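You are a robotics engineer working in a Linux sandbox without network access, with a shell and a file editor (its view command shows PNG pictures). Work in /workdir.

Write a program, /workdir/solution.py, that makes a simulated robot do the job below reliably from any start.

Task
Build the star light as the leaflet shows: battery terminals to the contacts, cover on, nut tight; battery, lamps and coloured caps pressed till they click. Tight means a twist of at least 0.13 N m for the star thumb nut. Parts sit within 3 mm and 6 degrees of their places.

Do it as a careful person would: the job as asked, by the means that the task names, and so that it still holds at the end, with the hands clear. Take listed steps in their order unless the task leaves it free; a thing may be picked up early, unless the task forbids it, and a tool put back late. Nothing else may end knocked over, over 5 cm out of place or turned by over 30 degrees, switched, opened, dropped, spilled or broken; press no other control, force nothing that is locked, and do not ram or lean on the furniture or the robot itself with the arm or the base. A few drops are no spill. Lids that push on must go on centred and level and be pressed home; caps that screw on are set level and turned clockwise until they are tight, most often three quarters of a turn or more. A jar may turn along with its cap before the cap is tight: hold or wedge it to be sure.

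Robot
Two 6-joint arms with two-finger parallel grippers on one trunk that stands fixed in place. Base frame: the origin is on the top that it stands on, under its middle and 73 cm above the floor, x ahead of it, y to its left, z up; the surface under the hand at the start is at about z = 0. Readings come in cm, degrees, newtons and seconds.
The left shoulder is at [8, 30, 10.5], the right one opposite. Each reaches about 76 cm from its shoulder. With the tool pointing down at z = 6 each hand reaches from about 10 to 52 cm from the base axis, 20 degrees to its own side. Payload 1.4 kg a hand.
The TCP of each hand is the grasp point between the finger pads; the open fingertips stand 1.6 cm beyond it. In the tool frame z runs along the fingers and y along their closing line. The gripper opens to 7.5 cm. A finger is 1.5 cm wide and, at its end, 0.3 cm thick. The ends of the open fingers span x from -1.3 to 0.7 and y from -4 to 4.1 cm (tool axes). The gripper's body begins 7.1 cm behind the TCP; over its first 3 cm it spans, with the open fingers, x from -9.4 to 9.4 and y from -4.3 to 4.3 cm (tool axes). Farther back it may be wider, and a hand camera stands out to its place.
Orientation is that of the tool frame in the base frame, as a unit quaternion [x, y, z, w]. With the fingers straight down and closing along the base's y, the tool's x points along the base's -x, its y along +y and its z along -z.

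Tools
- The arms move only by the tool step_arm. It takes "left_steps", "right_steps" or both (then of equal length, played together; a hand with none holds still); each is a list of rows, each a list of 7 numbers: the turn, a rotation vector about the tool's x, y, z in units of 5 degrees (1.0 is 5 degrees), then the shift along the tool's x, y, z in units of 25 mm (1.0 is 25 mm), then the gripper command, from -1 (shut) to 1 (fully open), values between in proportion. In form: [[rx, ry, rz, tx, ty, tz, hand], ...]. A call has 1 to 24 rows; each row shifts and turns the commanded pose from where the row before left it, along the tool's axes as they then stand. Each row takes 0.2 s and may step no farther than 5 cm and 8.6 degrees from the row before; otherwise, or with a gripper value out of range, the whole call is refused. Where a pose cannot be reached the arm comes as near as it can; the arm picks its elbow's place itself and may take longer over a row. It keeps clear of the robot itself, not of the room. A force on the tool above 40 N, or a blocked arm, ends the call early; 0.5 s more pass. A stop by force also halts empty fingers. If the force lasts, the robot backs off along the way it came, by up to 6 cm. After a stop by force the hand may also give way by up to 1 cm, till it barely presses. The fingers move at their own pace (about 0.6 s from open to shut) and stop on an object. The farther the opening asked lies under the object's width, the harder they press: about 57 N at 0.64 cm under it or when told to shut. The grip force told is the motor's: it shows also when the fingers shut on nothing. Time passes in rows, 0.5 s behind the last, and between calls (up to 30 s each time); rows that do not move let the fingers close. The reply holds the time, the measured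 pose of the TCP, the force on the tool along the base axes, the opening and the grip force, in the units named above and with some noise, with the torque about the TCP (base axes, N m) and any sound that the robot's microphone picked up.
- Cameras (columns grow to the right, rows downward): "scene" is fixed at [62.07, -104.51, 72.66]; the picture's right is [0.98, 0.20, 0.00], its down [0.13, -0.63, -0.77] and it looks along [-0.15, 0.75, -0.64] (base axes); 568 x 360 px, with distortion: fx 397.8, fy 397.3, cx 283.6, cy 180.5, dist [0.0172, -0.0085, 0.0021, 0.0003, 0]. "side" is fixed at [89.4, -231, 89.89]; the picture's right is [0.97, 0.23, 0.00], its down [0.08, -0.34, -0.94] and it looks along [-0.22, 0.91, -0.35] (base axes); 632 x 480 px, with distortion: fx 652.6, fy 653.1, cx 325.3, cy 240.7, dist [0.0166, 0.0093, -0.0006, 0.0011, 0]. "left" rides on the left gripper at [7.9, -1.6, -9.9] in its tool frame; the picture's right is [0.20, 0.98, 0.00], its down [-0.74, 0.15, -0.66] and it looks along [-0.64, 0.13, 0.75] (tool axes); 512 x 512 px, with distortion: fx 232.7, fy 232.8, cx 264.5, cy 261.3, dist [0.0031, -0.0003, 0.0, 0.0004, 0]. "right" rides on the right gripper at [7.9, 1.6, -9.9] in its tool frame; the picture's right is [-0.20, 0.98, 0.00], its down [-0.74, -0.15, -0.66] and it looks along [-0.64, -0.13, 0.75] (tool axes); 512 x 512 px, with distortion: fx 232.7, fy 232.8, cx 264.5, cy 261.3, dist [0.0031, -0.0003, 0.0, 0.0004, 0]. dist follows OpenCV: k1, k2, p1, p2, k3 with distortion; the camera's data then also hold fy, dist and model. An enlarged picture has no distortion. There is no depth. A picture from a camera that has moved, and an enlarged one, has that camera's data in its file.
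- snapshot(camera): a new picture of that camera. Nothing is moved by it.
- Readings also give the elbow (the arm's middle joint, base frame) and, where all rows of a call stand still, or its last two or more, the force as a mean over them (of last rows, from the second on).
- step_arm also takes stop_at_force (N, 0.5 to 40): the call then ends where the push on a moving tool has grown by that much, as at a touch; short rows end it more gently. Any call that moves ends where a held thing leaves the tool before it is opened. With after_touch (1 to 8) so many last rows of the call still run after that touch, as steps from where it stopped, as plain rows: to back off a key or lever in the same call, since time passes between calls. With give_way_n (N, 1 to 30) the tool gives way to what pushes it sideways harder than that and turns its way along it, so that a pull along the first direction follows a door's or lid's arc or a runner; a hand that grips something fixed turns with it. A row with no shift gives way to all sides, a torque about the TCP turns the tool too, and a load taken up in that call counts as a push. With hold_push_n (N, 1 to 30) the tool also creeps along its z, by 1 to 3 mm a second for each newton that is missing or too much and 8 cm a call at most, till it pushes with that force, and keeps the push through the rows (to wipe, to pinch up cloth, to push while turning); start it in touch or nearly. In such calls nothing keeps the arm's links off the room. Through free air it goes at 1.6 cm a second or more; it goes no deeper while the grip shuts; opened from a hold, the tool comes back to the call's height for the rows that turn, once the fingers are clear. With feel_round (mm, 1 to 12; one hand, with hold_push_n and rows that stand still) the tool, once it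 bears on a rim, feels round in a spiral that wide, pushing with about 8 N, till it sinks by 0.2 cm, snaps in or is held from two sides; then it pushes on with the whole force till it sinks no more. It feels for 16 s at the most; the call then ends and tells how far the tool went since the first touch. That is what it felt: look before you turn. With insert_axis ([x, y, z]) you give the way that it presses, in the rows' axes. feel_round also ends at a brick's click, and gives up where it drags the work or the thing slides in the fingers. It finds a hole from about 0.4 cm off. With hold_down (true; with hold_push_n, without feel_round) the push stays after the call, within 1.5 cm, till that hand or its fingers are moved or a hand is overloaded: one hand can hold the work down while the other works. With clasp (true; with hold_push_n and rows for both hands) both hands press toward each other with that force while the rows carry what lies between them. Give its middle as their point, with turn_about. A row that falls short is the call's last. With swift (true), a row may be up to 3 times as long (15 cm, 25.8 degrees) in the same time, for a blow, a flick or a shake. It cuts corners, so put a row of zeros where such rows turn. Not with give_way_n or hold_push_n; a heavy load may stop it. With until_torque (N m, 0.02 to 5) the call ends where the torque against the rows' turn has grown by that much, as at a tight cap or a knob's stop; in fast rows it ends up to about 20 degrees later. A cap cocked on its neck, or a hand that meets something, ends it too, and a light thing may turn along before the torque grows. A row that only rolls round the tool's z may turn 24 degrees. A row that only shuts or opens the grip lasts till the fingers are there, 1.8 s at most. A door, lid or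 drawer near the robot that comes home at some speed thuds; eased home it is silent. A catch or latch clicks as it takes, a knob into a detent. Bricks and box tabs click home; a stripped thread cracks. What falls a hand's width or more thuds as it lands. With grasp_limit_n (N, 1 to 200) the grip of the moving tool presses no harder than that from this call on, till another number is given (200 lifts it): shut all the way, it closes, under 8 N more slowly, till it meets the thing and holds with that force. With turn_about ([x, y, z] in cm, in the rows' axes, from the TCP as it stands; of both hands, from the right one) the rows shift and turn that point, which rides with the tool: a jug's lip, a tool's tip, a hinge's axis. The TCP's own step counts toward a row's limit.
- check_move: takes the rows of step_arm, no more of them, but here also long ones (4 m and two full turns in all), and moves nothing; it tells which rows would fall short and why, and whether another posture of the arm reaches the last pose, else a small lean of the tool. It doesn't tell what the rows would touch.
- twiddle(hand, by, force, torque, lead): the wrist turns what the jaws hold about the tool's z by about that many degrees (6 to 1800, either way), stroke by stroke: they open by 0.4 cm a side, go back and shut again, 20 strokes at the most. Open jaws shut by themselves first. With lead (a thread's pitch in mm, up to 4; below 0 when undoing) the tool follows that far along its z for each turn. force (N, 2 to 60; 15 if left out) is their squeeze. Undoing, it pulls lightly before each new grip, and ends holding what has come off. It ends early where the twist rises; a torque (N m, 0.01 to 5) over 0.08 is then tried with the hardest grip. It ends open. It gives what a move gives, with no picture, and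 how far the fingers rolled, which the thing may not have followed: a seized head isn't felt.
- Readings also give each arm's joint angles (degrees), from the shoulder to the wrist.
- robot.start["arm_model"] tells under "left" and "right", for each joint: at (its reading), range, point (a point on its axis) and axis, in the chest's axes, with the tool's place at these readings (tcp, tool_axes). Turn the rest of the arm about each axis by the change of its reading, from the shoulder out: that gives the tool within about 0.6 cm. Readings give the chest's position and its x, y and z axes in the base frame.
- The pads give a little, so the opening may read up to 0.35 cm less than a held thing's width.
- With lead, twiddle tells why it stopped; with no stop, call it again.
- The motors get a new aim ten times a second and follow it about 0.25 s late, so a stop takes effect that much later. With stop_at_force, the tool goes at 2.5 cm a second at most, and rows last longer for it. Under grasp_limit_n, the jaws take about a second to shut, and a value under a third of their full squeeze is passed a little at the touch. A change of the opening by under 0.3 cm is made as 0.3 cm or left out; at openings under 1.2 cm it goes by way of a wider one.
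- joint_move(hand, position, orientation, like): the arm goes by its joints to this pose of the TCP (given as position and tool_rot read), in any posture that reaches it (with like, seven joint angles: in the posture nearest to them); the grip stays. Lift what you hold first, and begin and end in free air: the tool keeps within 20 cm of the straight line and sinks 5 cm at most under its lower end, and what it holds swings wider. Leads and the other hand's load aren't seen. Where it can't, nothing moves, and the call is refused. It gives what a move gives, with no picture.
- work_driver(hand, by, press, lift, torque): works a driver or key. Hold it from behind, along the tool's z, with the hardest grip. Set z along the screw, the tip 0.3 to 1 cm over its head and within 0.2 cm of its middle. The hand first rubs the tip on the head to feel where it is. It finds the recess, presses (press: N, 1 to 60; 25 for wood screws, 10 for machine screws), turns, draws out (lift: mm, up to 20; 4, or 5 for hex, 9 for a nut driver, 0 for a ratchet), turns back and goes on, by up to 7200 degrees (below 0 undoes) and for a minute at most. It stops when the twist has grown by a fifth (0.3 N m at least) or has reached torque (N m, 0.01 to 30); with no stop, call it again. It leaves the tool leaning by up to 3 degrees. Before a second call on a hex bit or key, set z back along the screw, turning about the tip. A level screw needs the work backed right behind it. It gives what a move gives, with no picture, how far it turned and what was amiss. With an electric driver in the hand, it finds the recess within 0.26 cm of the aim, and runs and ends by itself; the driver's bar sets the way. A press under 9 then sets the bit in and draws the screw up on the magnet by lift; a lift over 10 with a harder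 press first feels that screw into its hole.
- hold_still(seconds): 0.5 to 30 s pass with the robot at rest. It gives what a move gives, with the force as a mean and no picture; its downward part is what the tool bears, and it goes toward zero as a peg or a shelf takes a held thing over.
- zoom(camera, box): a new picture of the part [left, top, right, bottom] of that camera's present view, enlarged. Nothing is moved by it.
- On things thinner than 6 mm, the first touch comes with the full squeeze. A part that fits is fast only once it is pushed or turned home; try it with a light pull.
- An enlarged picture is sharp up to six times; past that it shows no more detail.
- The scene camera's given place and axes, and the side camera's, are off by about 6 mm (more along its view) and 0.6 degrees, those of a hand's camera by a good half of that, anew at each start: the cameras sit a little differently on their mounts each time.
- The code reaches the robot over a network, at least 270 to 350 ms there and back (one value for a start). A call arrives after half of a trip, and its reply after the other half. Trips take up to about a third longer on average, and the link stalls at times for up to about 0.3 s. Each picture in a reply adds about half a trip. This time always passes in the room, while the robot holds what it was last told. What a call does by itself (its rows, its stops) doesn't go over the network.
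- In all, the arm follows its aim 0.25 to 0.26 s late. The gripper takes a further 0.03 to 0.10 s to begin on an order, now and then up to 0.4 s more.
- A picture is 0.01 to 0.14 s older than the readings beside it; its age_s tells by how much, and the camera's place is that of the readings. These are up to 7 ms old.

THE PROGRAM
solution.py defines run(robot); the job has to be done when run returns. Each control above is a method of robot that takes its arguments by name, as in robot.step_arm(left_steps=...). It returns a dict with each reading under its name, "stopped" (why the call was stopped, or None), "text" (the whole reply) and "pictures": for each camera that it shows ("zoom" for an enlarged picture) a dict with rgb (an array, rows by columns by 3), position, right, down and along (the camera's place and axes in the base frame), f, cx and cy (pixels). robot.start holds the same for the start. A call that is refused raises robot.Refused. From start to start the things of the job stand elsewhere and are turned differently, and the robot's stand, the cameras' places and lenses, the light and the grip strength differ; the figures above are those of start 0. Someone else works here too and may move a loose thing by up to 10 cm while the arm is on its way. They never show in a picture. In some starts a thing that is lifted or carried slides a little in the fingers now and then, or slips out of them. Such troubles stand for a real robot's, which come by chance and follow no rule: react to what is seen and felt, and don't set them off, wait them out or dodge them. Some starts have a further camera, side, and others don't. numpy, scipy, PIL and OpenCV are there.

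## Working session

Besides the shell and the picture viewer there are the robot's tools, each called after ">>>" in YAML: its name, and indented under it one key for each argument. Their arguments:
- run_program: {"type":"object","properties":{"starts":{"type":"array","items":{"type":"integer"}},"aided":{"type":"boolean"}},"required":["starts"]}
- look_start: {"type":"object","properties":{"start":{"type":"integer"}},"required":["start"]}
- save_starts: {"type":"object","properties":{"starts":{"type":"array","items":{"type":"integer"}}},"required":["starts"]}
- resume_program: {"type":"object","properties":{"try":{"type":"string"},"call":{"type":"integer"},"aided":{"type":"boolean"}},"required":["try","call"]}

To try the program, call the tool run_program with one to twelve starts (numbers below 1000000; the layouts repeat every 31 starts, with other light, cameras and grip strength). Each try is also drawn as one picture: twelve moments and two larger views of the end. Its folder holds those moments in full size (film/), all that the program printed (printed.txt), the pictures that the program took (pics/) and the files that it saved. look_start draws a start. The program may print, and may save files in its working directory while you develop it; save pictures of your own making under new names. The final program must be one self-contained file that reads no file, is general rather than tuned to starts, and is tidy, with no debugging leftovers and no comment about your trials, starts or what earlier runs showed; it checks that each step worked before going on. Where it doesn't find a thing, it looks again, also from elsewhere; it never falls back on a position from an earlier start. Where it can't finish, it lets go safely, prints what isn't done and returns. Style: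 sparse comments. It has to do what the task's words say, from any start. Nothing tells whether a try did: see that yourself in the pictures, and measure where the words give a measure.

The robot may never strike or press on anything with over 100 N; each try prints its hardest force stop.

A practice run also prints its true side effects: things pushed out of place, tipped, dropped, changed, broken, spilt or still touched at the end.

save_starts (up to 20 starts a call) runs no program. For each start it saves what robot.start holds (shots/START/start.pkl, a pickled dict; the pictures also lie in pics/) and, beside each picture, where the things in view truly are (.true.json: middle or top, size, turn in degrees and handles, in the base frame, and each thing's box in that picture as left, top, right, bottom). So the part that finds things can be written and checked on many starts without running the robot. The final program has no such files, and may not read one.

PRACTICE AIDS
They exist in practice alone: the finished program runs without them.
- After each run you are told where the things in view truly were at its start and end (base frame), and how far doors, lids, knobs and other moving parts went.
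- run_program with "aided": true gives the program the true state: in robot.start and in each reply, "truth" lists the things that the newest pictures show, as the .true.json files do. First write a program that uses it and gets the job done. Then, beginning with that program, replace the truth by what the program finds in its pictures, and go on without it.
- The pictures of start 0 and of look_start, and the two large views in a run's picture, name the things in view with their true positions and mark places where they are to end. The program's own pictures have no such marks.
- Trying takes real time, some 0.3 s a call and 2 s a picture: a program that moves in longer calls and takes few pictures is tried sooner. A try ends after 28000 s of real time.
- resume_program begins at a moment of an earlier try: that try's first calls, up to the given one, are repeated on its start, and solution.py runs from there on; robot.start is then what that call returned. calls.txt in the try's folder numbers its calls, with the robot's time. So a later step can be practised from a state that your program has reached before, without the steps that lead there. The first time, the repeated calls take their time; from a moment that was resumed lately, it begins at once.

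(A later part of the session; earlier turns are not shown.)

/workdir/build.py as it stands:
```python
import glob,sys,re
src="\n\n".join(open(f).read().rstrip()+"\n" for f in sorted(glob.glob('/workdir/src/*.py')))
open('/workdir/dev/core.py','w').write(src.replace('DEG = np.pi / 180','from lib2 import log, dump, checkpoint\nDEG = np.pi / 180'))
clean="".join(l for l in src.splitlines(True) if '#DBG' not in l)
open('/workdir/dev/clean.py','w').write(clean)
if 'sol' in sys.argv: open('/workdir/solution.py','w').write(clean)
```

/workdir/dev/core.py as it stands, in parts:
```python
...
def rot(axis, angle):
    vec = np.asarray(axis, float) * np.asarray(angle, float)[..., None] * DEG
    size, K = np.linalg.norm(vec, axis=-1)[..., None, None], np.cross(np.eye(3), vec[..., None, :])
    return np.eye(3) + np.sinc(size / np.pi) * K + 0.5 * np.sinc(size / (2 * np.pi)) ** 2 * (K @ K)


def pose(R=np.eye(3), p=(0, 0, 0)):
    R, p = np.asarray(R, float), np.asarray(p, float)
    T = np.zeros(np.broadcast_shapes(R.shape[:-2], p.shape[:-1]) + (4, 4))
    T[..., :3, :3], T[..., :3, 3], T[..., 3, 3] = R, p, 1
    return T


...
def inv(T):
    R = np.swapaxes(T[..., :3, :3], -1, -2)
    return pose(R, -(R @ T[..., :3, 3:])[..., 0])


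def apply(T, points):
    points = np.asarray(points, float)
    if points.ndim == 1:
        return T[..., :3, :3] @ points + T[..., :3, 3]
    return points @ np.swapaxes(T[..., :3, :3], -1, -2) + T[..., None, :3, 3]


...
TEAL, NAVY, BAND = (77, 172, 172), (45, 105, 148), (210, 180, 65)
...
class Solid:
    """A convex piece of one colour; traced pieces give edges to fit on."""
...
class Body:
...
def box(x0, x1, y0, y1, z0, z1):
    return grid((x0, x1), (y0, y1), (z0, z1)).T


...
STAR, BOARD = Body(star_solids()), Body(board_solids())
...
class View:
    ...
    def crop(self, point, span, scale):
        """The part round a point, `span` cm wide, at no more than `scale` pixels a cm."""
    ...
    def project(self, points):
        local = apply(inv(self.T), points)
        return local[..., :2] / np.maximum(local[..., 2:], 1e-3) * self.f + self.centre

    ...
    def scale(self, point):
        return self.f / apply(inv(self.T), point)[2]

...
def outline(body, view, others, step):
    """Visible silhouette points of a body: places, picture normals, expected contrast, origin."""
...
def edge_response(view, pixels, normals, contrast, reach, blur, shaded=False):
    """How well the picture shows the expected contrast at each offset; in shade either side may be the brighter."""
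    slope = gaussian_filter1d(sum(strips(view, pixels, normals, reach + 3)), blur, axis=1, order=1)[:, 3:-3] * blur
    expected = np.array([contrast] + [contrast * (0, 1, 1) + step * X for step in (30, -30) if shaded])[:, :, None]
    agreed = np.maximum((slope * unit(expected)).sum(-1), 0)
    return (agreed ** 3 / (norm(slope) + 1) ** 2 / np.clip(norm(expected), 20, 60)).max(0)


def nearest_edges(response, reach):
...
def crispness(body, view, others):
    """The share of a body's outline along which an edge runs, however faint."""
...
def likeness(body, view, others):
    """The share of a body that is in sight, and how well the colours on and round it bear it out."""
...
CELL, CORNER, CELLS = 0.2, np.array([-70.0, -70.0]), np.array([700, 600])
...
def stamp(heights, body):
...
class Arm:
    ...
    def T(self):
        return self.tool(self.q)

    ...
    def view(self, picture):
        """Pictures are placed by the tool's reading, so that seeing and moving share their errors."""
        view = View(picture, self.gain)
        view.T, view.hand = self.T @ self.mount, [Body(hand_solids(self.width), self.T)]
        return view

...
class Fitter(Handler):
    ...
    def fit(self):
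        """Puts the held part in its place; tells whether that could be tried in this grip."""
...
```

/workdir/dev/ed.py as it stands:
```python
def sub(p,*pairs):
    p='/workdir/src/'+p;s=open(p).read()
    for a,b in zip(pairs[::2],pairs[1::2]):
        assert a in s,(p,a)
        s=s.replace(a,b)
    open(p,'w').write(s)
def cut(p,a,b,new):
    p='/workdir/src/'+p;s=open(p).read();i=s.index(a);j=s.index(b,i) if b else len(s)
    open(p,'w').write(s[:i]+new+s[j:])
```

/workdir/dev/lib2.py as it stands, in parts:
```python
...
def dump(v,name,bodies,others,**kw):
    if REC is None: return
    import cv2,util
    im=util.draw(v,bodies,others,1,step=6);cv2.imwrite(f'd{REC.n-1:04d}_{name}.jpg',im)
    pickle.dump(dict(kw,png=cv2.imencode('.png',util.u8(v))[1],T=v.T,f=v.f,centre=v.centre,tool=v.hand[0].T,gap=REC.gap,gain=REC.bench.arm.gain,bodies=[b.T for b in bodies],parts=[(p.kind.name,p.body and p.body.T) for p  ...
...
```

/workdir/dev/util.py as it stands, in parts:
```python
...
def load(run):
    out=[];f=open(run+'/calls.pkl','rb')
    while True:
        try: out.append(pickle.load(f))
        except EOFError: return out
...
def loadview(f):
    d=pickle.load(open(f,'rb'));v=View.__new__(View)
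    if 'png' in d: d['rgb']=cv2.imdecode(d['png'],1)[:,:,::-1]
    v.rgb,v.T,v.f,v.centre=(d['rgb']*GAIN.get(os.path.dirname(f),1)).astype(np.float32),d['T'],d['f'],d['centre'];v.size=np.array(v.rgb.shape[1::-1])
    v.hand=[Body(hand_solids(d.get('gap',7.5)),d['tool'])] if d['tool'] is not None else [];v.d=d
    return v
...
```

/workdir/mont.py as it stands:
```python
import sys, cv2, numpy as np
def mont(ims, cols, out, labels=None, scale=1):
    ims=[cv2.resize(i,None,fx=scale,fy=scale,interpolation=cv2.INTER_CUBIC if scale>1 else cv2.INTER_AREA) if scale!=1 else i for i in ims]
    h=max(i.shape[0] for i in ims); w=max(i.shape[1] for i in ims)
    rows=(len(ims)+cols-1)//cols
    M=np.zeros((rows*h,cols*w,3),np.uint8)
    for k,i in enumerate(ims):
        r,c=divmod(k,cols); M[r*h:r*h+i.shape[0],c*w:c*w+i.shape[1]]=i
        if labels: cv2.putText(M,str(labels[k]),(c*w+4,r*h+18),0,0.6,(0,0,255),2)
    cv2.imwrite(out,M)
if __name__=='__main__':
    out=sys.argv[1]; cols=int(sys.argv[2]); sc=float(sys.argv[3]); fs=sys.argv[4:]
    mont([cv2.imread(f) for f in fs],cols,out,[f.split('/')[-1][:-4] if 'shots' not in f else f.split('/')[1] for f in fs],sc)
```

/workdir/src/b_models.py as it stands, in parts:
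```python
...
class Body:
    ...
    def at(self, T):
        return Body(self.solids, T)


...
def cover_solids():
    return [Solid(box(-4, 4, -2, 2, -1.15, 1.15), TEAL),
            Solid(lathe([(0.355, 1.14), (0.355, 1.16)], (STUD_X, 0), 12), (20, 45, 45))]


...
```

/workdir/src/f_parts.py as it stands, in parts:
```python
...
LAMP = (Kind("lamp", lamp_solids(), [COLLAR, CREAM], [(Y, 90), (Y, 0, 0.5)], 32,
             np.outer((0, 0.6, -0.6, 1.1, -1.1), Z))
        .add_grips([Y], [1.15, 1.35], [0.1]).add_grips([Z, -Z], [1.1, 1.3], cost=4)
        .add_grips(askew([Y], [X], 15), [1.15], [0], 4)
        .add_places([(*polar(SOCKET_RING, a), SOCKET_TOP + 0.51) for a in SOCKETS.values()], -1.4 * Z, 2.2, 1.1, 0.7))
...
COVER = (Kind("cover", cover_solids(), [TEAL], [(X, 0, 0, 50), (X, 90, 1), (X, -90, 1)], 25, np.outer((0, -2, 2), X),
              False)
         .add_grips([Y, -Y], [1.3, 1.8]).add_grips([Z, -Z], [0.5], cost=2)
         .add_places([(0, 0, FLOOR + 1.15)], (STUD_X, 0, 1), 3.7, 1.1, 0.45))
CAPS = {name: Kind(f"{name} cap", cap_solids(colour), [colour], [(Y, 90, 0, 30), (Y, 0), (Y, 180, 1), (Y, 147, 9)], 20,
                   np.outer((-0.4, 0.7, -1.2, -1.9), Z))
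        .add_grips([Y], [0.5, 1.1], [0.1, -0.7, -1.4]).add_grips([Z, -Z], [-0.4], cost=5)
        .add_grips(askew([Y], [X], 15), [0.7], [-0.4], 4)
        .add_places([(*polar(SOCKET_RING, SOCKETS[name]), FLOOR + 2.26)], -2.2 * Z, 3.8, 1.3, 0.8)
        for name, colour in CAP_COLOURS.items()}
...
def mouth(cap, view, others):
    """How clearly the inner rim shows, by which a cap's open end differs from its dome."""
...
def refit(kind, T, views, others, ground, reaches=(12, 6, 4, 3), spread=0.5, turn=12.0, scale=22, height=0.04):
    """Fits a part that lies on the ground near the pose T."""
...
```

View /workdir/m.png

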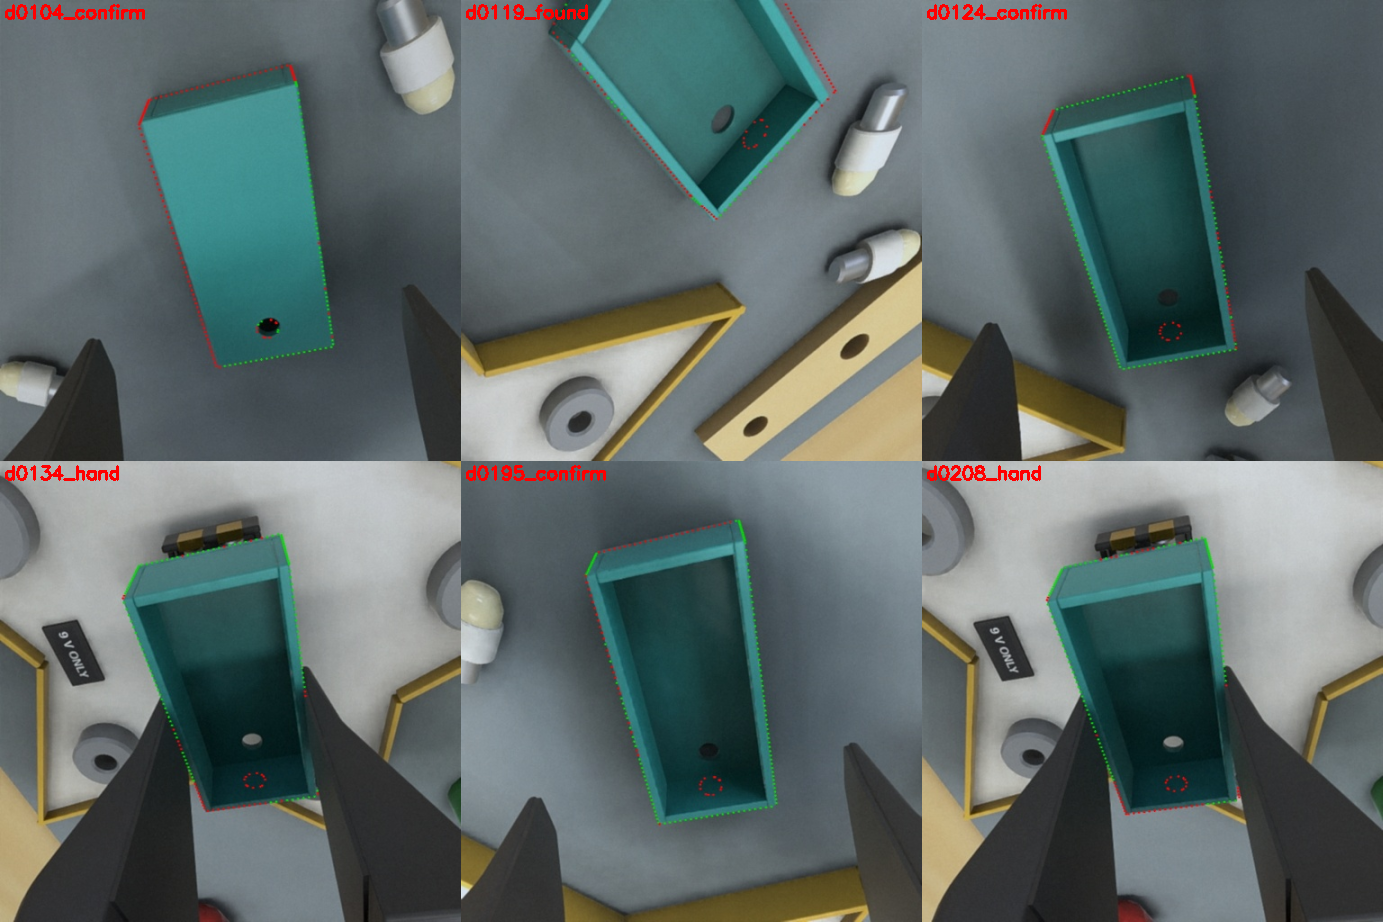

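View /workdir/m2.png

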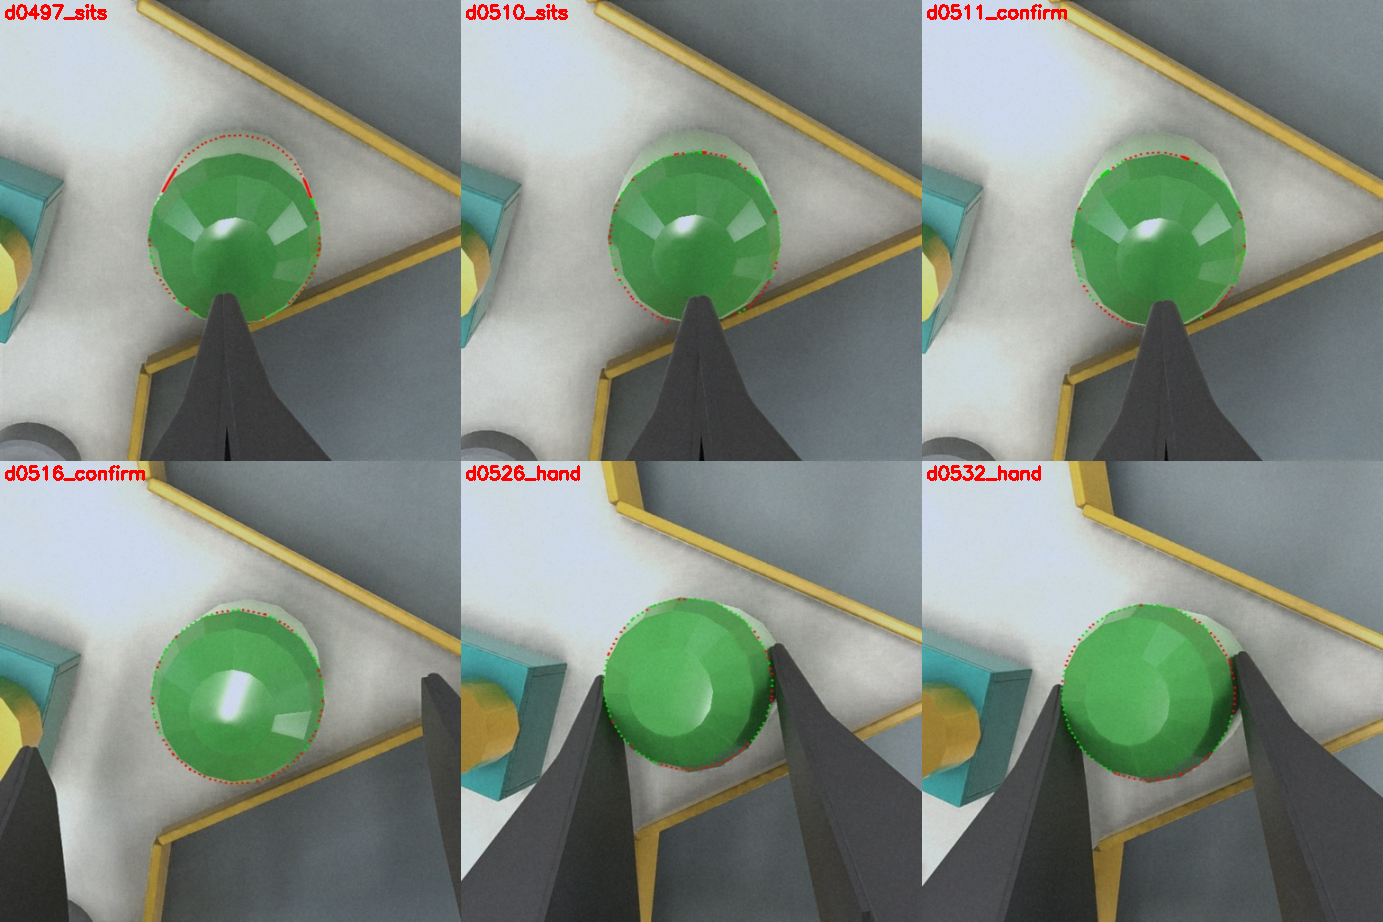

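```bash
cd /workdir
grep -l "star was not seen" runs/0[3-5]*/log.txt; for f in $(grep -l "does not sit right" runs/04[0-9]_*/log.txt runs/05*/log.txt); do echo "== $f"; grep -v "lower\|CHECKP\|fingers\| sight\| dip " $f | grep -B4 "does not sit right" | grep "sits\|snap\|pop\|confirm" | cut -c1-150; done 2>/dev/null | head -60; echo; cat dev/exp.py | head -60; cat dev/t82.py; grep -h "SOUND" runs/05[45]*/log.txt | sed 's/.*SOUND//' | sort | uniq -c
```

```text
runs/030_start15/log.txt
runs/055_start639/log.txt
== runs/054_start507/log.txt
[741 1398s] sits green cap 0.82 0.72 [ -0.01  -0.14   0.19 -10.02   0.39  -0.38]
[742 1398s] confirm green cap 0.8 0.8 [ 0.   -0.08  0.03 -9.66  0.02 -0.48] [8.44 2.85 4.79] [ 0.   -0.17  0.99]
== runs/055_start620/log.txt
[98 218s] sits battery 0.63 0.47 [ 0.4   0.14 -0.12  0.07 -3.18  0.93]
[99 218s] confirm battery 0.64 0.67 [ 0.29  0.12 -0.1  -1.21 -0.95  1.47] [-0.46  0.15  3.26] [ 0.02 -0.02  1.  ]
== runs/055_start639/log.txt
[510 891s] sits green cap 0.77 0.65 [ 0.12 -0.1   0.15 -8.11 -6.    1.39]
[511 891s] confirm green cap 0.84 0.84 [ 0.03 -0.09  0.01 -8.55 -1.95 -0.35] [8.39 2.76 4.77] [ 0.03 -0.15  0.99]

from lib2 import *
from core import *
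import lib2
def show(b,tag,T,pt=np.array([0,0,1.])):
    a=b.arm;log(tag,'miss',a.miss(T,pt),'rot',untwist(inv(T)@a.T)[3:],'F',a.reading('ft_force'),'w',a.width)
def text(b): log('   TEXT',b.arm.reply['text'].replace('\n',' | ')[:900]);log('   KEYS',list(b.arm.reply))
def snap(b,tag,p,span=10):
    import cv2,util
    v=b.arm.zoom(np.array(p,float),span);cv2.imwrite(f'd{lib2.REC.n-1:04d}_{tag}.jpg',util.u8(v));return v
def side(b,tag,p,cam='scene',half=30):
    import cv2
    v=View(b.robot.start['pictures'][cam]|{'rgb':np.zeros((360,568,3),np.uint8)});x,y=v.project(apply(b.arm.kit,np.array(p,float)))
    r=b.robot.zoom(camera=cam,box=[int(x-half*1.5),int(y-half),int(x+half*1.5),int(y+half)]);cv2.imwrite(f'd{lib2.REC.n-1:04d}_{tag}.jpg',r['pictures']['zoom']['rgb'][:,:,::-1])
def fetch(b,part,goals):
    for _ in range(4):
        if b.pick(part,goals): return
        b.set_down(goals)
def begin(robot,cls):
    robot=Rec(robot);b=robot.bench=cls(robot)
    b.park_other_arm();b.calibrate();b.survey(lambda: not b.missing());checkpoint(b,'surveyed');return b
def tx(b): 
    r=b.arm.reply;log('   R',{k.replace('right_',''):v for k,v in r.items() if not k.startswith('left') and k not in('truth','text','pictures','chest position','chest axes','right_elbow','right_tool_rot','clock','right_ft_force','right_position')})
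def truth(b,*names):
    r=b.robot.snapshot(camera='right');t=r.get('truth')
    if isinstance(t,dict): t=sum((v for v in t.values() if isinstance(v,list)),[])
    log('   TRUTH',[(x['name'][-9:],x['centre'],x['yaw'],x['tilt']) for x in t if any(n in x['name'] for n in names) and abs(x['centre'][0]-42.5)<13 and abs(x['centre'][1]+18)<13])
def far(b,*names):
    r=b.robot.snapshot(camera='right');t=r.get('truth')
    if isinstance(t,dict): t=sum((v for v in t.values() if isinstance(v,list)),[])
    log('   TRUTH',[(x['name'][:6],x['centre'],x['yaw'],x['tilt']) for x in t or [] if any(n in x['name'] for n in names)])
def near(b,name,p):
    """true thing of that name nearest the kit point p, in the true kit frame"""
    r=b.robot.snapshot(camera='right');t=r.get('truth')
    if isinstance(t,dict): t=sum((v for v in t.values() if isinstance(v,list)),[])
    K=inv(pose(rot(Z,-45),(42.54,-18.26,0)));c=[x for x in t or [] if name in x['name']]
    if not c: return None
    x=min(c,key=lambda x:norm(apply(K,np.array(x['centre']))-p))
    return apply(K,np.array(x['centre'])),x['yaw']+45,x['tilt'],{k:v for k,v in x.items() if k not in('name','centre','yaw','tilt','box','size')}
from util import *
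import time
for f in sys.argv[1:]:
    v=loadview(f);d=v.d;kind={k.name:k for k in [LAMP,NUT,BATTERY,COVER,*CAPS.values()]}[d['kind']]
    others=[STAR,BOARD];p=d['start'][:3,3]
    g=np.zeros(CELLS,np.float32)
    for b in others: stamp(g,b)
    t=time.time();x=identify(kind,v,p,others,g);print(f[-36:],round(x.merit,2),x.T[:3,3],x.T[:3,2],round(time.time()-t,1),end=' | ')
    for k,pt in candidates(v,[kind],others,g)[:1]:
        x=identify(kind,v,pt,others,g);print(round(x.merit,2),x.T[:3,3],x.T[:3,2],end='')
    print()
    228  heard snap
```

```bash
cd /workdir && sed -n '/^def dump/,/^def [a-z]*(/p' dev/lib2.py | head -50; sed -n '/^def checkpoint/,$p' dev/lib2.py | head -30; sed -n 1,36p src/g_bench.py; grep -n "def mouth" -A22 src/f_parts.py
```

```text
def dump(v,name,bodies,others,**kw):
    if REC is None: return
    import cv2,util
    im=util.draw(v,bodies,others,1,step=6);cv2.imwrite(f'd{REC.n-1:04d}_{name}.jpg',im)
    pickle.dump(dict(kw,png=cv2.imencode('.png',util.u8(v))[1],T=v.T,f=v.f,centre=v.centre,tool=v.hand[0].T,gap=REC.gap,gain=REC.bench.arm.gain,bodies=[b.T for b in bodies],parts=[(p.kind.name,p.body and p.body.T) for p in REC.bench.parts]),open(f'd{REC.n-1:04d}_{name}.pkl','wb'))
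class Rec:
    """wraps robot, records all replies (pictures lie in pics/)"""
    def __init__(s,robot):
        global REC
        REC=s;s.robot=robot;s.start=robot.start;s.Refused=robot.Refused;s.n=0;s.f=open('calls.pkl','wb');s.clock=0;s.gap=7.5;s.save('start',{},robot.start)
    def save(s,name,kw,r):
        d={k:v for k,v in r.items() if k!='pictures'};d['pictures']={k:{a:b for a,b in v.items() if a!='rgb'} for k,v in r.get('pictures',{}).items()}
        pickle.dump((s.n,name,kw,d),s.f);s.f.flush();s.n+=1;s.last=r;s.clock=r.get('clock',s.clock);s.gap=r.get('right_grip_width',s.gap)
        if r.get('stopped'): log('   STOP',name,r['stopped'])
        for k,v in r.items():
            if 'sound' in k or 'hear' in k or 'micro' in k: log('   SOUND',k,v)
    def __getattr__(s,name):
        def call(**kw):
            r=getattr(s.robot,name)(**kw);s.save(name,kw,r);return r
        return call
def checkpoint(b,tag=''):
def checkpoint(b,tag=''):
    if REC is None: return
    a,c=b.arm,b.calibration
    st=dict(n=REC.n,start=REC.start,arm={k:v for k,v in vars(a).items() if k not in('robot',)},cal={k:v for k,v in vars(c).items() if k!='arm'},
        parts=[{k:(v.T if k=='body' and v else v) for k,v in vars(p).items() if k!='kind'} for p in b.parts],held=b.held and b.parts.index(b.held),perches=b.perches,lookouts=None,star=b.star.T)
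    st['start']={**REC.start,'pictures':{k:{**v,'rgb':np.zeros(v['rgb'].shape[:2]+(0,),np.uint8)} for k,v in REC.start['pictures'].items()}}
    pickle.dump(st,open(f'cp{REC.n-1}.pkl','wb'));log('CHECKPOINT',tag)
def restore(robot,cls,path,n=None):
    import core
    st=pickle.load(open(path,'rb'));r=Rec(robot);r.start=st['start'];r.n=st['n'] if n is None else n+1;b=r.bench=cls(r);vars(b.arm).update(st['arm'])
    if 'right_position' in robot.start: b.arm.reply=robot.start
    b.calibration=core.Calibration.__new__(core.Calibration);vars(b.calibration).update(st['cal'],arm=b.arm)
    for p,d in zip(b.parts,st['parts']):
        vars(p).update(d);p.body=None if d['body'] is None else p.kind.shape.at(d['body'])
        if p.place is not None: p.place=min(p.kind.places,key=lambda x:np.abs(x-p.place).sum())
    b.held=None if st['held'] is None else b.parts[st['held']];b.perches=st['perches'];b.lookouts=st['lookouts'];b.star=core.STAR.at(st.get('star',np.eye(4)));b.lay_ground()
    return b
# --------------------------------------------------------- moving and looking

def wrist_turns(azimuth, tilts, sides, rolls):
    """Tool orientations as the wrist makes them: tilted outwards, sideways, and rolled."""
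    tilt, side, roll = grid(tilts, sides, rolls)
    return rot(Z, azimuth) @ rot(Y, 180 - tilt) @ rot(X, side) @ rot(Z, roll)


def effort(q, other):
    return (np.abs(q - other) * (1.5, 1.5, 1, 1, 1, 0.8)).max(-1)


class Bench:
    """The working arm and what it knows of the table."""

    def __init__(self, robot):
        self.robot, self.arm = robot, Arm(robot, "right")
        self.parts = [Part(kind) for kind in (BATTERY, COVER, NUT, *[LAMP] * 5, *CAPS.values())]
        self.star, self.ground = STAR, np.zeros(CELLS, np.float32)
        self.sag, self.empty_spots, self.trail, self.perches = 0.0, [], [], []
        self.held = self.calibration = self.lookouts = self.stand = None

    def bodies(self, without=None):
        return [part.body for part in self.parts if part.body and part is not without and part is not self.held]

    def scenery(self, without=None):
        return [self.star, BOARD, self.stand] + self.bodies(without)

    def space(self, without=None):
        return Space(self.ground, self.bodies(without))

    def azimuth(self, point):
        return heading(point - apply(inv(self.arm.kit), self.arm.base))

    def clear(self, q, space, margin):
        """Which of these postures keep the margin, with the load, from all that stands about."""
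135:def mouth(cap, view, others):
136-    """How clearly the inner rim shows, by which a cap's open end differs from its dome."""
137-    places, normals, contrast, origin = outline(cap, view, others, 3)
138-    if not (inner := origin[:, 0] == 1).any():
139-        return 0.0
140-    response = edge_response(view, view.project(places[inner]), normals[inner], contrast[inner], 3, 1)
141-    return inner.mean() * max(nearest_edges(response, 3)[1].mean() - 0.2, 0)
142-
143-
144-def rated(fit, kind, views, others):
145-    body = kind.shape.at(fit.T)
146-    agreement = np.mean([likeness(body, view, others)[1] for view in views] or 0)
147-    support = crispness(body, views[0], others) ** 2 if kind is LAMP and views else fit.support
148-    fit.kind, fit.merit = kind, (support * agreement) ** 0.5
149-    if kind in CAPS.values() and views:
150-        fit.merit += mouth(body, views[0], others)
151-    return fit
152-
153-
154-def refit(kind, T, views, others, ground, reaches=(12, 6, 4, 3), spread=0.5, turn=12.0, scale=22, height=0.04):
155-    """Fits a part that lies on the ground near the pose T."""
156-    views = [crop for view in views if (crop := view.crop(T[:3, 3], 2 * kind.radius + 5, scale))]
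157-    height, lean = (height, 0.7) if is_level(ground, kind, T) else (0.2, min(turn, 10.0))
```

```bash
cd /workdir && cat dev/util.py | sed -n '/def loadview/,/^def /p' | head -20; cat > dev/t85.py <<'E'
from util import *
import glob,pickle
out=[]
for f in sorted(glob.glob('/workdir/runs/0[45]*/d*_confirm.pkl')):
    d=pickle.load(open(f,'rb'))
    if d.get('kind')=='cover': out.append(f)
pickle.dump(out,open('/workdir/dev/covers.pkl','wb'));print(len(out))
v=loadview('/workdir/runs/055_start638/d0195_confirm.pkl');T=v.d['bodies'][0]@pose(rot(X,180));others=[STAR,BOARD]
for w in (0.15,0.2,0.25,0.3,0.35,0.4):
    b=Body([Solid(box(-4,4,-2,2,-1.15,1.15),TEAL),Solid(box(w-4,4-w,w-2,2-w,-1.17,-1.14),np.multiply(TEAL,0.4))],T)
    p,n,c,o=outline(b,v,others,3);i=o[:,0]==1
    off,s=nearest_edges(edge_response(v,v.project(p[i]),n[i],c[i],6,1),6)
    loc=apply(inv(T),p[i]);end=np.abs(np.abs(loc[:,0])-(4-w))<0.01
    print(w,v.scale(T[:3,3]).round(1),s.mean().round(2),[np.median(off[m&(s>0.3)]).round(1) for m in (end&(loc[:,0]>0),end&(loc[:,0]<0),~end&(loc[:,1]>0),~end&(loc[:,1]<0))])
E
cd dev && python3 t85.py
```

```text
def loadview(f):
    d=pickle.load(open(f,'rb'));v=View.__new__(View)
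    if 'png' in d: d['rgb']=cv2.imdecode(d['png'],1)[:,:,::-1]
    v.rgb,v.T,v.f,v.centre=(d['rgb']*GAIN.get(os.path.dirname(f),1)).astype(np.float32),d['T'],d['f'],d['centre'];v.size=np.array(v.rgb.shape[1::-1])
    v.hand=[Body(hand_solids(d.get('gap',7.5)),d['tool'])] if d['tool'] is not None else [];v.d=d
    return v
def kind_of(name):
72
0.15 36.4 0.53 [np.float64(-4.1), np.float64(-3.9), np.float64(-5.0), np.float64(-5.1)]
0.2 36.4 0.79 [np.float64(-2.8), np.float64(-1.4), np.float64(-3.4), np.float64(-4.2)]
0.25 36.4 0.8 [np.float64(-1.4), np.float64(1.0), np.float64(-1.6), np.float64(-2.4)]
0.3 36.4 0.8 [np.float64(-0.1), np.float64(3.4), np.float64(0.2), np.float64(-0.6)]
0.35 36.4 0.62 [np.float64(1.2), np.float64(3.6), np.float64(2.1), np.float64(1.5)]
0.4 36.4 0.58 [np.float64(2.6), np.float64(4.4), np.float64(4.0), np.float64(3.5)]
```

```bash
cd /workdir && python3 - <<'E'
import sys; sys.path.insert(0,'/workdir/dev')
from ed import *
sub('b_models.py','''    return [Solid(box(-4, 4, -2, 2, -1.15, 1.15), TEAL),
''','''    return [Solid(box(-4, 4, -2, 2, -1.15, 1.15), TEAL),
            Solid(box(-3.72, 3.72, -1.71, 1.71, -1.16, -1.14), np.multiply(TEAL, 0.5)),
''')
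cut('f_parts.py','def mouth(cap','def refit(','''def markings(body, view, others):
    """For a part's inner rim and hole, as far as they face the camera: share of the outline, and how clear they are."""
    places, normals, contrast, origin = outline(body, view, others, 3)
    for marked in (origin[:, 0] == k for k in (1, 2)):
        if marked.sum() > 3:
            response = edge_response(view, view.project(places[marked]), normals[marked], contrast[marked], 3, 1)
            yield marked.mean(), nearest_edges(response, 3)[1].mean()


def rated(fit, kind, views, others):
    """Gives a fit its merit. Only their markings tell which way round a cap or the cover lies."""
    body = kind.shape.at(fit.T)
    agreement = np.mean([likeness(body, view, others)[1] for view in views] or 0)
    support = crispness(body, views[0], others) ** 2 if kind is LAMP and views else fit.support
    fit.kind, fit.merit = kind, (support * agreement) ** 0.5
    for share, clear in markings(body, views[0], others) if views and kind in (COVER, *CAPS.values()) else ():
        fit.merit += 0.25 * (clear - 0.55) if kind is COVER else share * max(clear - 0.2, 0)
    return fit


''')
E
grep -n "def cut" -A8 dev/ed.py; python3 build.py; sed -n '/^def markings/,/^def identify/p' src/f_parts.py | head -40
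cat > dev/t86.py <<'E'
from util import *
import pickle,glob
from multiprocessing import Pool
fs=pickle.load(open('/workdir/dev/covers.pkl','rb'))
others=[STAR,BOARD];g=np.zeros(CELLS,np.float32)
for b in others: stamp(g,b)
def one(f):
    v=loadview(f);T=v.d['bodies'][0];r=[]
    for R in (np.eye(3),rot(Z,180),rot(X,180)):
        x=refit(COVER,T@pose(R),[v],others,g,(16,8,4,3),0.2,2.5,40/COVER.radius**0.8)
        c=v.crop(T[:3,3],2*COVER.radius+5,40/COVER.radius**0.8)
        r.append(f"{x.merit:.2f} "+','.join(f'{c:.2f}' for s,c in markings(COVER.shape.at(x.T),c,others)))
    return f[14:-12]+f' up {T[2,2]:.2f} | '+' | '.join(r)
with Pool(4) as p: print('\n'.join(p.map(one,fs)))
E
cd dev && nproc && time python3 t86.py
```

```text
7:def cut(p,a,b,new):
8-    p='/workdir/src/'+p;s=open(p).read();i=s.index(a);j=s.index(b,i) if b else len(s)
9-    open(p,'w').write(s[:i]+new+s[j:])
def markings(body, view, others):
    """For a part's inner rim and hole, as far as they face the camera: share of the outline, and how clear they are."""
    places, normals, contrast, origin = outline(body, view, others, 3)
    for marked in (origin[:, 0] == k for k in (1, 2)):
        if marked.sum() > 3:
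            response = edge_response(view, view.project(places[marked]), normals[marked], contrast[marked], 3, 1)
            yield marked.mean(), nearest_edges(response, 3)[1].mean()


def rated(fit, kind, views, others):
    """Gives a fit its merit. Only their markings tell which way round a cap or the cover lies."""
    body = kind.shape.at(fit.T)
    agreement = np.mean([likeness(body, view, others)[1] for view in views] or 0)
    support = crispness(body, views[0], others) ** 2 if kind is LAMP and views else fit.support
    fit.kind, fit.merit = kind, (support * agreement) ** 0.5
    for share, clear in markings(body, views[0], others) if views and kind in (COVER, *CAPS.values()) else ():
        fit.merit += 0.25 * (clear - 0.55) if kind is COVER else share * max(clear - 0.2, 0)
    return fit


def refit(kind, T, views, others, ground, reaches=(12, 6, 4, 3), spread=0.5, turn=12.0, scale=22, height=0.04):
    """Fits a part that lies on the ground near the pose T."""
    views = [crop for view in views if (crop := view.crop(T[:3, 3], 2 * kind.radius + 5, scale))]
    height, lean = (height, 0.7) if is_level(ground, kind, T) else (0.2, min(turn, 10.0))
    fit = Fit(kind.shape.at(T), views, others, [spread, spread, height, lean, lean, turn],
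              reaches=reaches, slack=0.06, step=4, shaded=kind is LAMP)
    return rated(fit, kind, views, others)


def identify(kind, view, point, others, ground):
2
043_start117/d0051 up -0.34 | 0.18 0.00 | 0.18 0.00 | 0.38 0.00
044_start124/d0143 up 1.00 | 1.00 1.00 | 0.33 0.00 | 0.23 0.00
044_start125/d0090 up 1.00 | 0.98 1.00 | 0.31 0.00 | 0.20 0.00
044_start126/d0085 up 1.00 | 0.99 1.00 | 0.32 0.00 | 0.24 0.00
044_start127/d0077 up 1.00 | 1.00 1.00 | 0.53 0.00 | 0.21 0.00
044_start128/d0092 up 1.00 | 0.94 1.00 | 0.30 0.00 | 0.22 0.00
044_start130/d0097 up 1.00 | 1.02 1.00 | 0.33 0.00 | 0.22 0.00
044_start133/d0096 up 1.00 | 0.95 1.00 | 0.42 0.00 | 0.21 0.00
044_start134/d0086 up 1.00 | 1.01 1.00 | 0.34 0.00 | 0.24 0.00
044_start135/d0097 up 1.00 | 0.99 1.00 | 0.32 0.00 | 0.24 0.00
044_start136/d0079 up 1.00 | 0.95 1.00 | 0.30 0.00 | 0.22 0.00
044_start138/d0086 up 1.00 | 0.97 1.00 | 0.31 0.00 | 0.22 0.00
046_start219/d0080 up 1.00 | 1.01 1.00 | 0.33 0.00 | 0.25 0.00
046_start223/d0128 up -0.08 | 0.60  | 0.60  | 0.72 
046_start223/d0132 up 1.00 | 1.02 1.00 | 0.33 0.00 | 0.23 0.00
046_start223/d0137 up 1.00 | 1.06 1.00 | 0.36 0.00 | 0.22 0.00
046_start224/d0079 up 0.98 | 1.08 1.00 | 0.52 0.00 | 0.24 0.00
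046_start228/d0090 up 1.00 | 0.97 1.00 | 0.31 0.00 | 0.23 0.00
046_start231/d0088 up 1.00 | 0.97 1.00 | 0.31 0.00 | 0.23 0.00
046_start232/d0081 up 1.00 | 1.01 1.00 | 0.33 0.00 | 0.23 0.00
046_start234/d0095 up 1.00 | 1.01 1.00 | 0.47 0.00 | 0.24 0.00
046_start234/d0111 up 1.00 | 0.99 1.00 | 0.32 0.00 | 0.21 0.00
046_start237/d0159 up 1.00 | 1.01 1.00 | 0.56 0.00 | 0.21 0.00
046_start241/d0121 up 1.00 | 0.96 1.00 | 0.34 0.00 | 0.23 0.00
046_start244/d0086 up 1.00 | 0.94 1.00 | 0.29 0.00 | 0.20 0.00
052_start113/d0079 up 1.00 | 1.00 1.00 | 0.57 0.00 | 0.21 0.00
052_start361/d0122 up 1.00 | 0.97 1.00 | 0.51 0.00 | 0.21 0.00
052_start361/d0142 up 1.00 | 0.97 1.00 | 0.31 0.00 | 0.21 0.00
052_start423/d0070 up 1.00 | 0.99 1.00 | 0.54 0.00 | 0.21 0.00
053_start113/d0050 up 1.00 | 0.98 1.00 | 0.58 0.00 | 0.20 0.00
053_start144/d0045 up 1.00 | 1.04 1.00 | 0.59 0.00 | 0.23 0.00
053_start206/d0047 up 1.00 | 0.99 1.00 | 0.57 0.00 | 0.22 0.00
053_start268/d0048 up 1.00 | 0.96 1.00 | 0.51 0.00 | 0.21 0.00
053_start361/d0045 up 1.00 | 1.02 1.00 | 0.59 0.00 | 0.23 0.00
053_start392/d0047 up 1.00 | 0.36 0.00 | 0.12 0.00 | 0.06 0.00
053_start392/d0049 up 1.00 | 0.53 0.25 | 0.19 0.00 | 0.10 0.00
053_start392/d0055 up 1.00 | 1.00 1.00 | 0.51 0.00 | 0.20 0.00
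053_start423/d0050 up 1.00 | 1.01 1.00 | 0.58 0.00 | 0.22 0.00
053_start485/d0052 up 1.00 | 1.00 1.00 | 0.60 0.00 | 0.21 0.00
054_start233/d0089 up 0.99 | 0.99 1.00 | 0.39 0.00 | 0.23 0.00
054_start247/d0098 up 0.99 | 1.08 1.00 | 0.37 0.00 | 0.24 0.00
054_start498/d0095 up 1.00 | 1.01 1.00 | 0.33 0.00 | 0.22 0.00
054_start502/d0093 up 1.00 | 1.04 1.00 | 0.34 0.00 | 0.22 0.00
054_start503/d0084 up 0.98 | 1.08 1.00 | 0.49 0.00 | 0.24 0.00
054_start507/d0111 up 1.00 | 0.95 1.00 | 0.55 0.00 | 0.19 0.00
054_start510/d0080 up 1.00 | 0.95 1.00 | 0.31 0.00 | 0.23 0.00
054_start511/d0091 up 1.00 | 0.98 1.00 | 0.49 0.00 | 0.21 0.00
054_start511/d0096 up 1.00 | 1.00 1.00 | 0.38 0.00 | 0.24 0.00
054_start511/d0115 up 1.00 | 0.94 1.00 | 0.30 0.00 | 0.22 0.00
054_start513/d0165 up 1.00 | 0.94 1.00 | 0.40 0.00 | 0.21 0.00
054_start513/d0181 up 1.00 | 0.98 1.00 | 0.32 0.00 | 0.22 0.00
054_start516/d0096 up 1.00 | 1.00 1.00 | 0.56 0.00 | 0.22 0.00
054_start520/d0046 up -0.03 | 0.19 0.00 | 0.21 0.00 | 0.31 0.07
054_start520/d0092 up 0.99 | 0.95 1.00 | 0.42 0.00 | 0.24 0.00
054_start520/d0093 up 0.99 | 0.94 1.00 | 0.36 0.00 | 0.26 0.00
054_start520/d0097 up 0.99 | 0.98 1.00 | 0.40 0.00 | 0.23 0.00
054_start523/d0088 up 1.00 | 0.95 1.00 | 0.30 0.00 | 0.20 0.00
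055_start620/d0143 up 1.00 | 1.02 1.00 | 0.33 0.00 | 0.24 0.00
055_start623/d0094 up 1.00 | 1.03 1.00 | 0.57 0.00 | 0.22 0.00
055_start624/d0090 up 1.00 | 0.87 1.00 | 0.31 0.00 | 0.20 0.00
055_start629/d0114 up 1.00 | 0.90 1.00 | 0.40 0.00 | 0.20 0.00
055_start630/d0130 up 1.00 | 0.93 1.00 | 0.29 0.00 | 0.21 0.00
055_start632/d0097 up 1.00 | 0.96 1.00 | 0.31 0.00 | 0.21 0.00
055_start633/d0080 up 1.00 | 0.97 1.00 | 0.47 0.00 | 0.22 0.00
055_start633/d0085 up 1.00 | 1.01 1.00 | 0.33 0.00 | 0.22 0.00
055_start638/d0089 up 0.99 | 0.85 1.00 | 0.24 0.00 | 0.16 0.02
055_start638/d0104 up 1.00 | 0.96 1.00 | 0.31 0.00 | 0.20 0.00
055_start638/d0124 up 1.00 | 0.47 0.00 | 0.23 0.00 | 0.87 0.99
055_start638/d0195 up 1.00 | 0.49 0.13 | 0.40 0.00 | 0.94 0.90
055_start638/d0270 up 1.00 | 0.42 0.07 | 0.34 0.00 | 0.89 0.85
055_start639/d0075 up 1.00 | 0.99 1.00 | 0.32 0.00 | 0.21 0.00
055_start641/d0162 up 1.00 | 1.02 1.00 | 0.45 0.00 | 0.24 0.00
real	0m6.299s
user	0m8.032s
sys	0m0.317s
```

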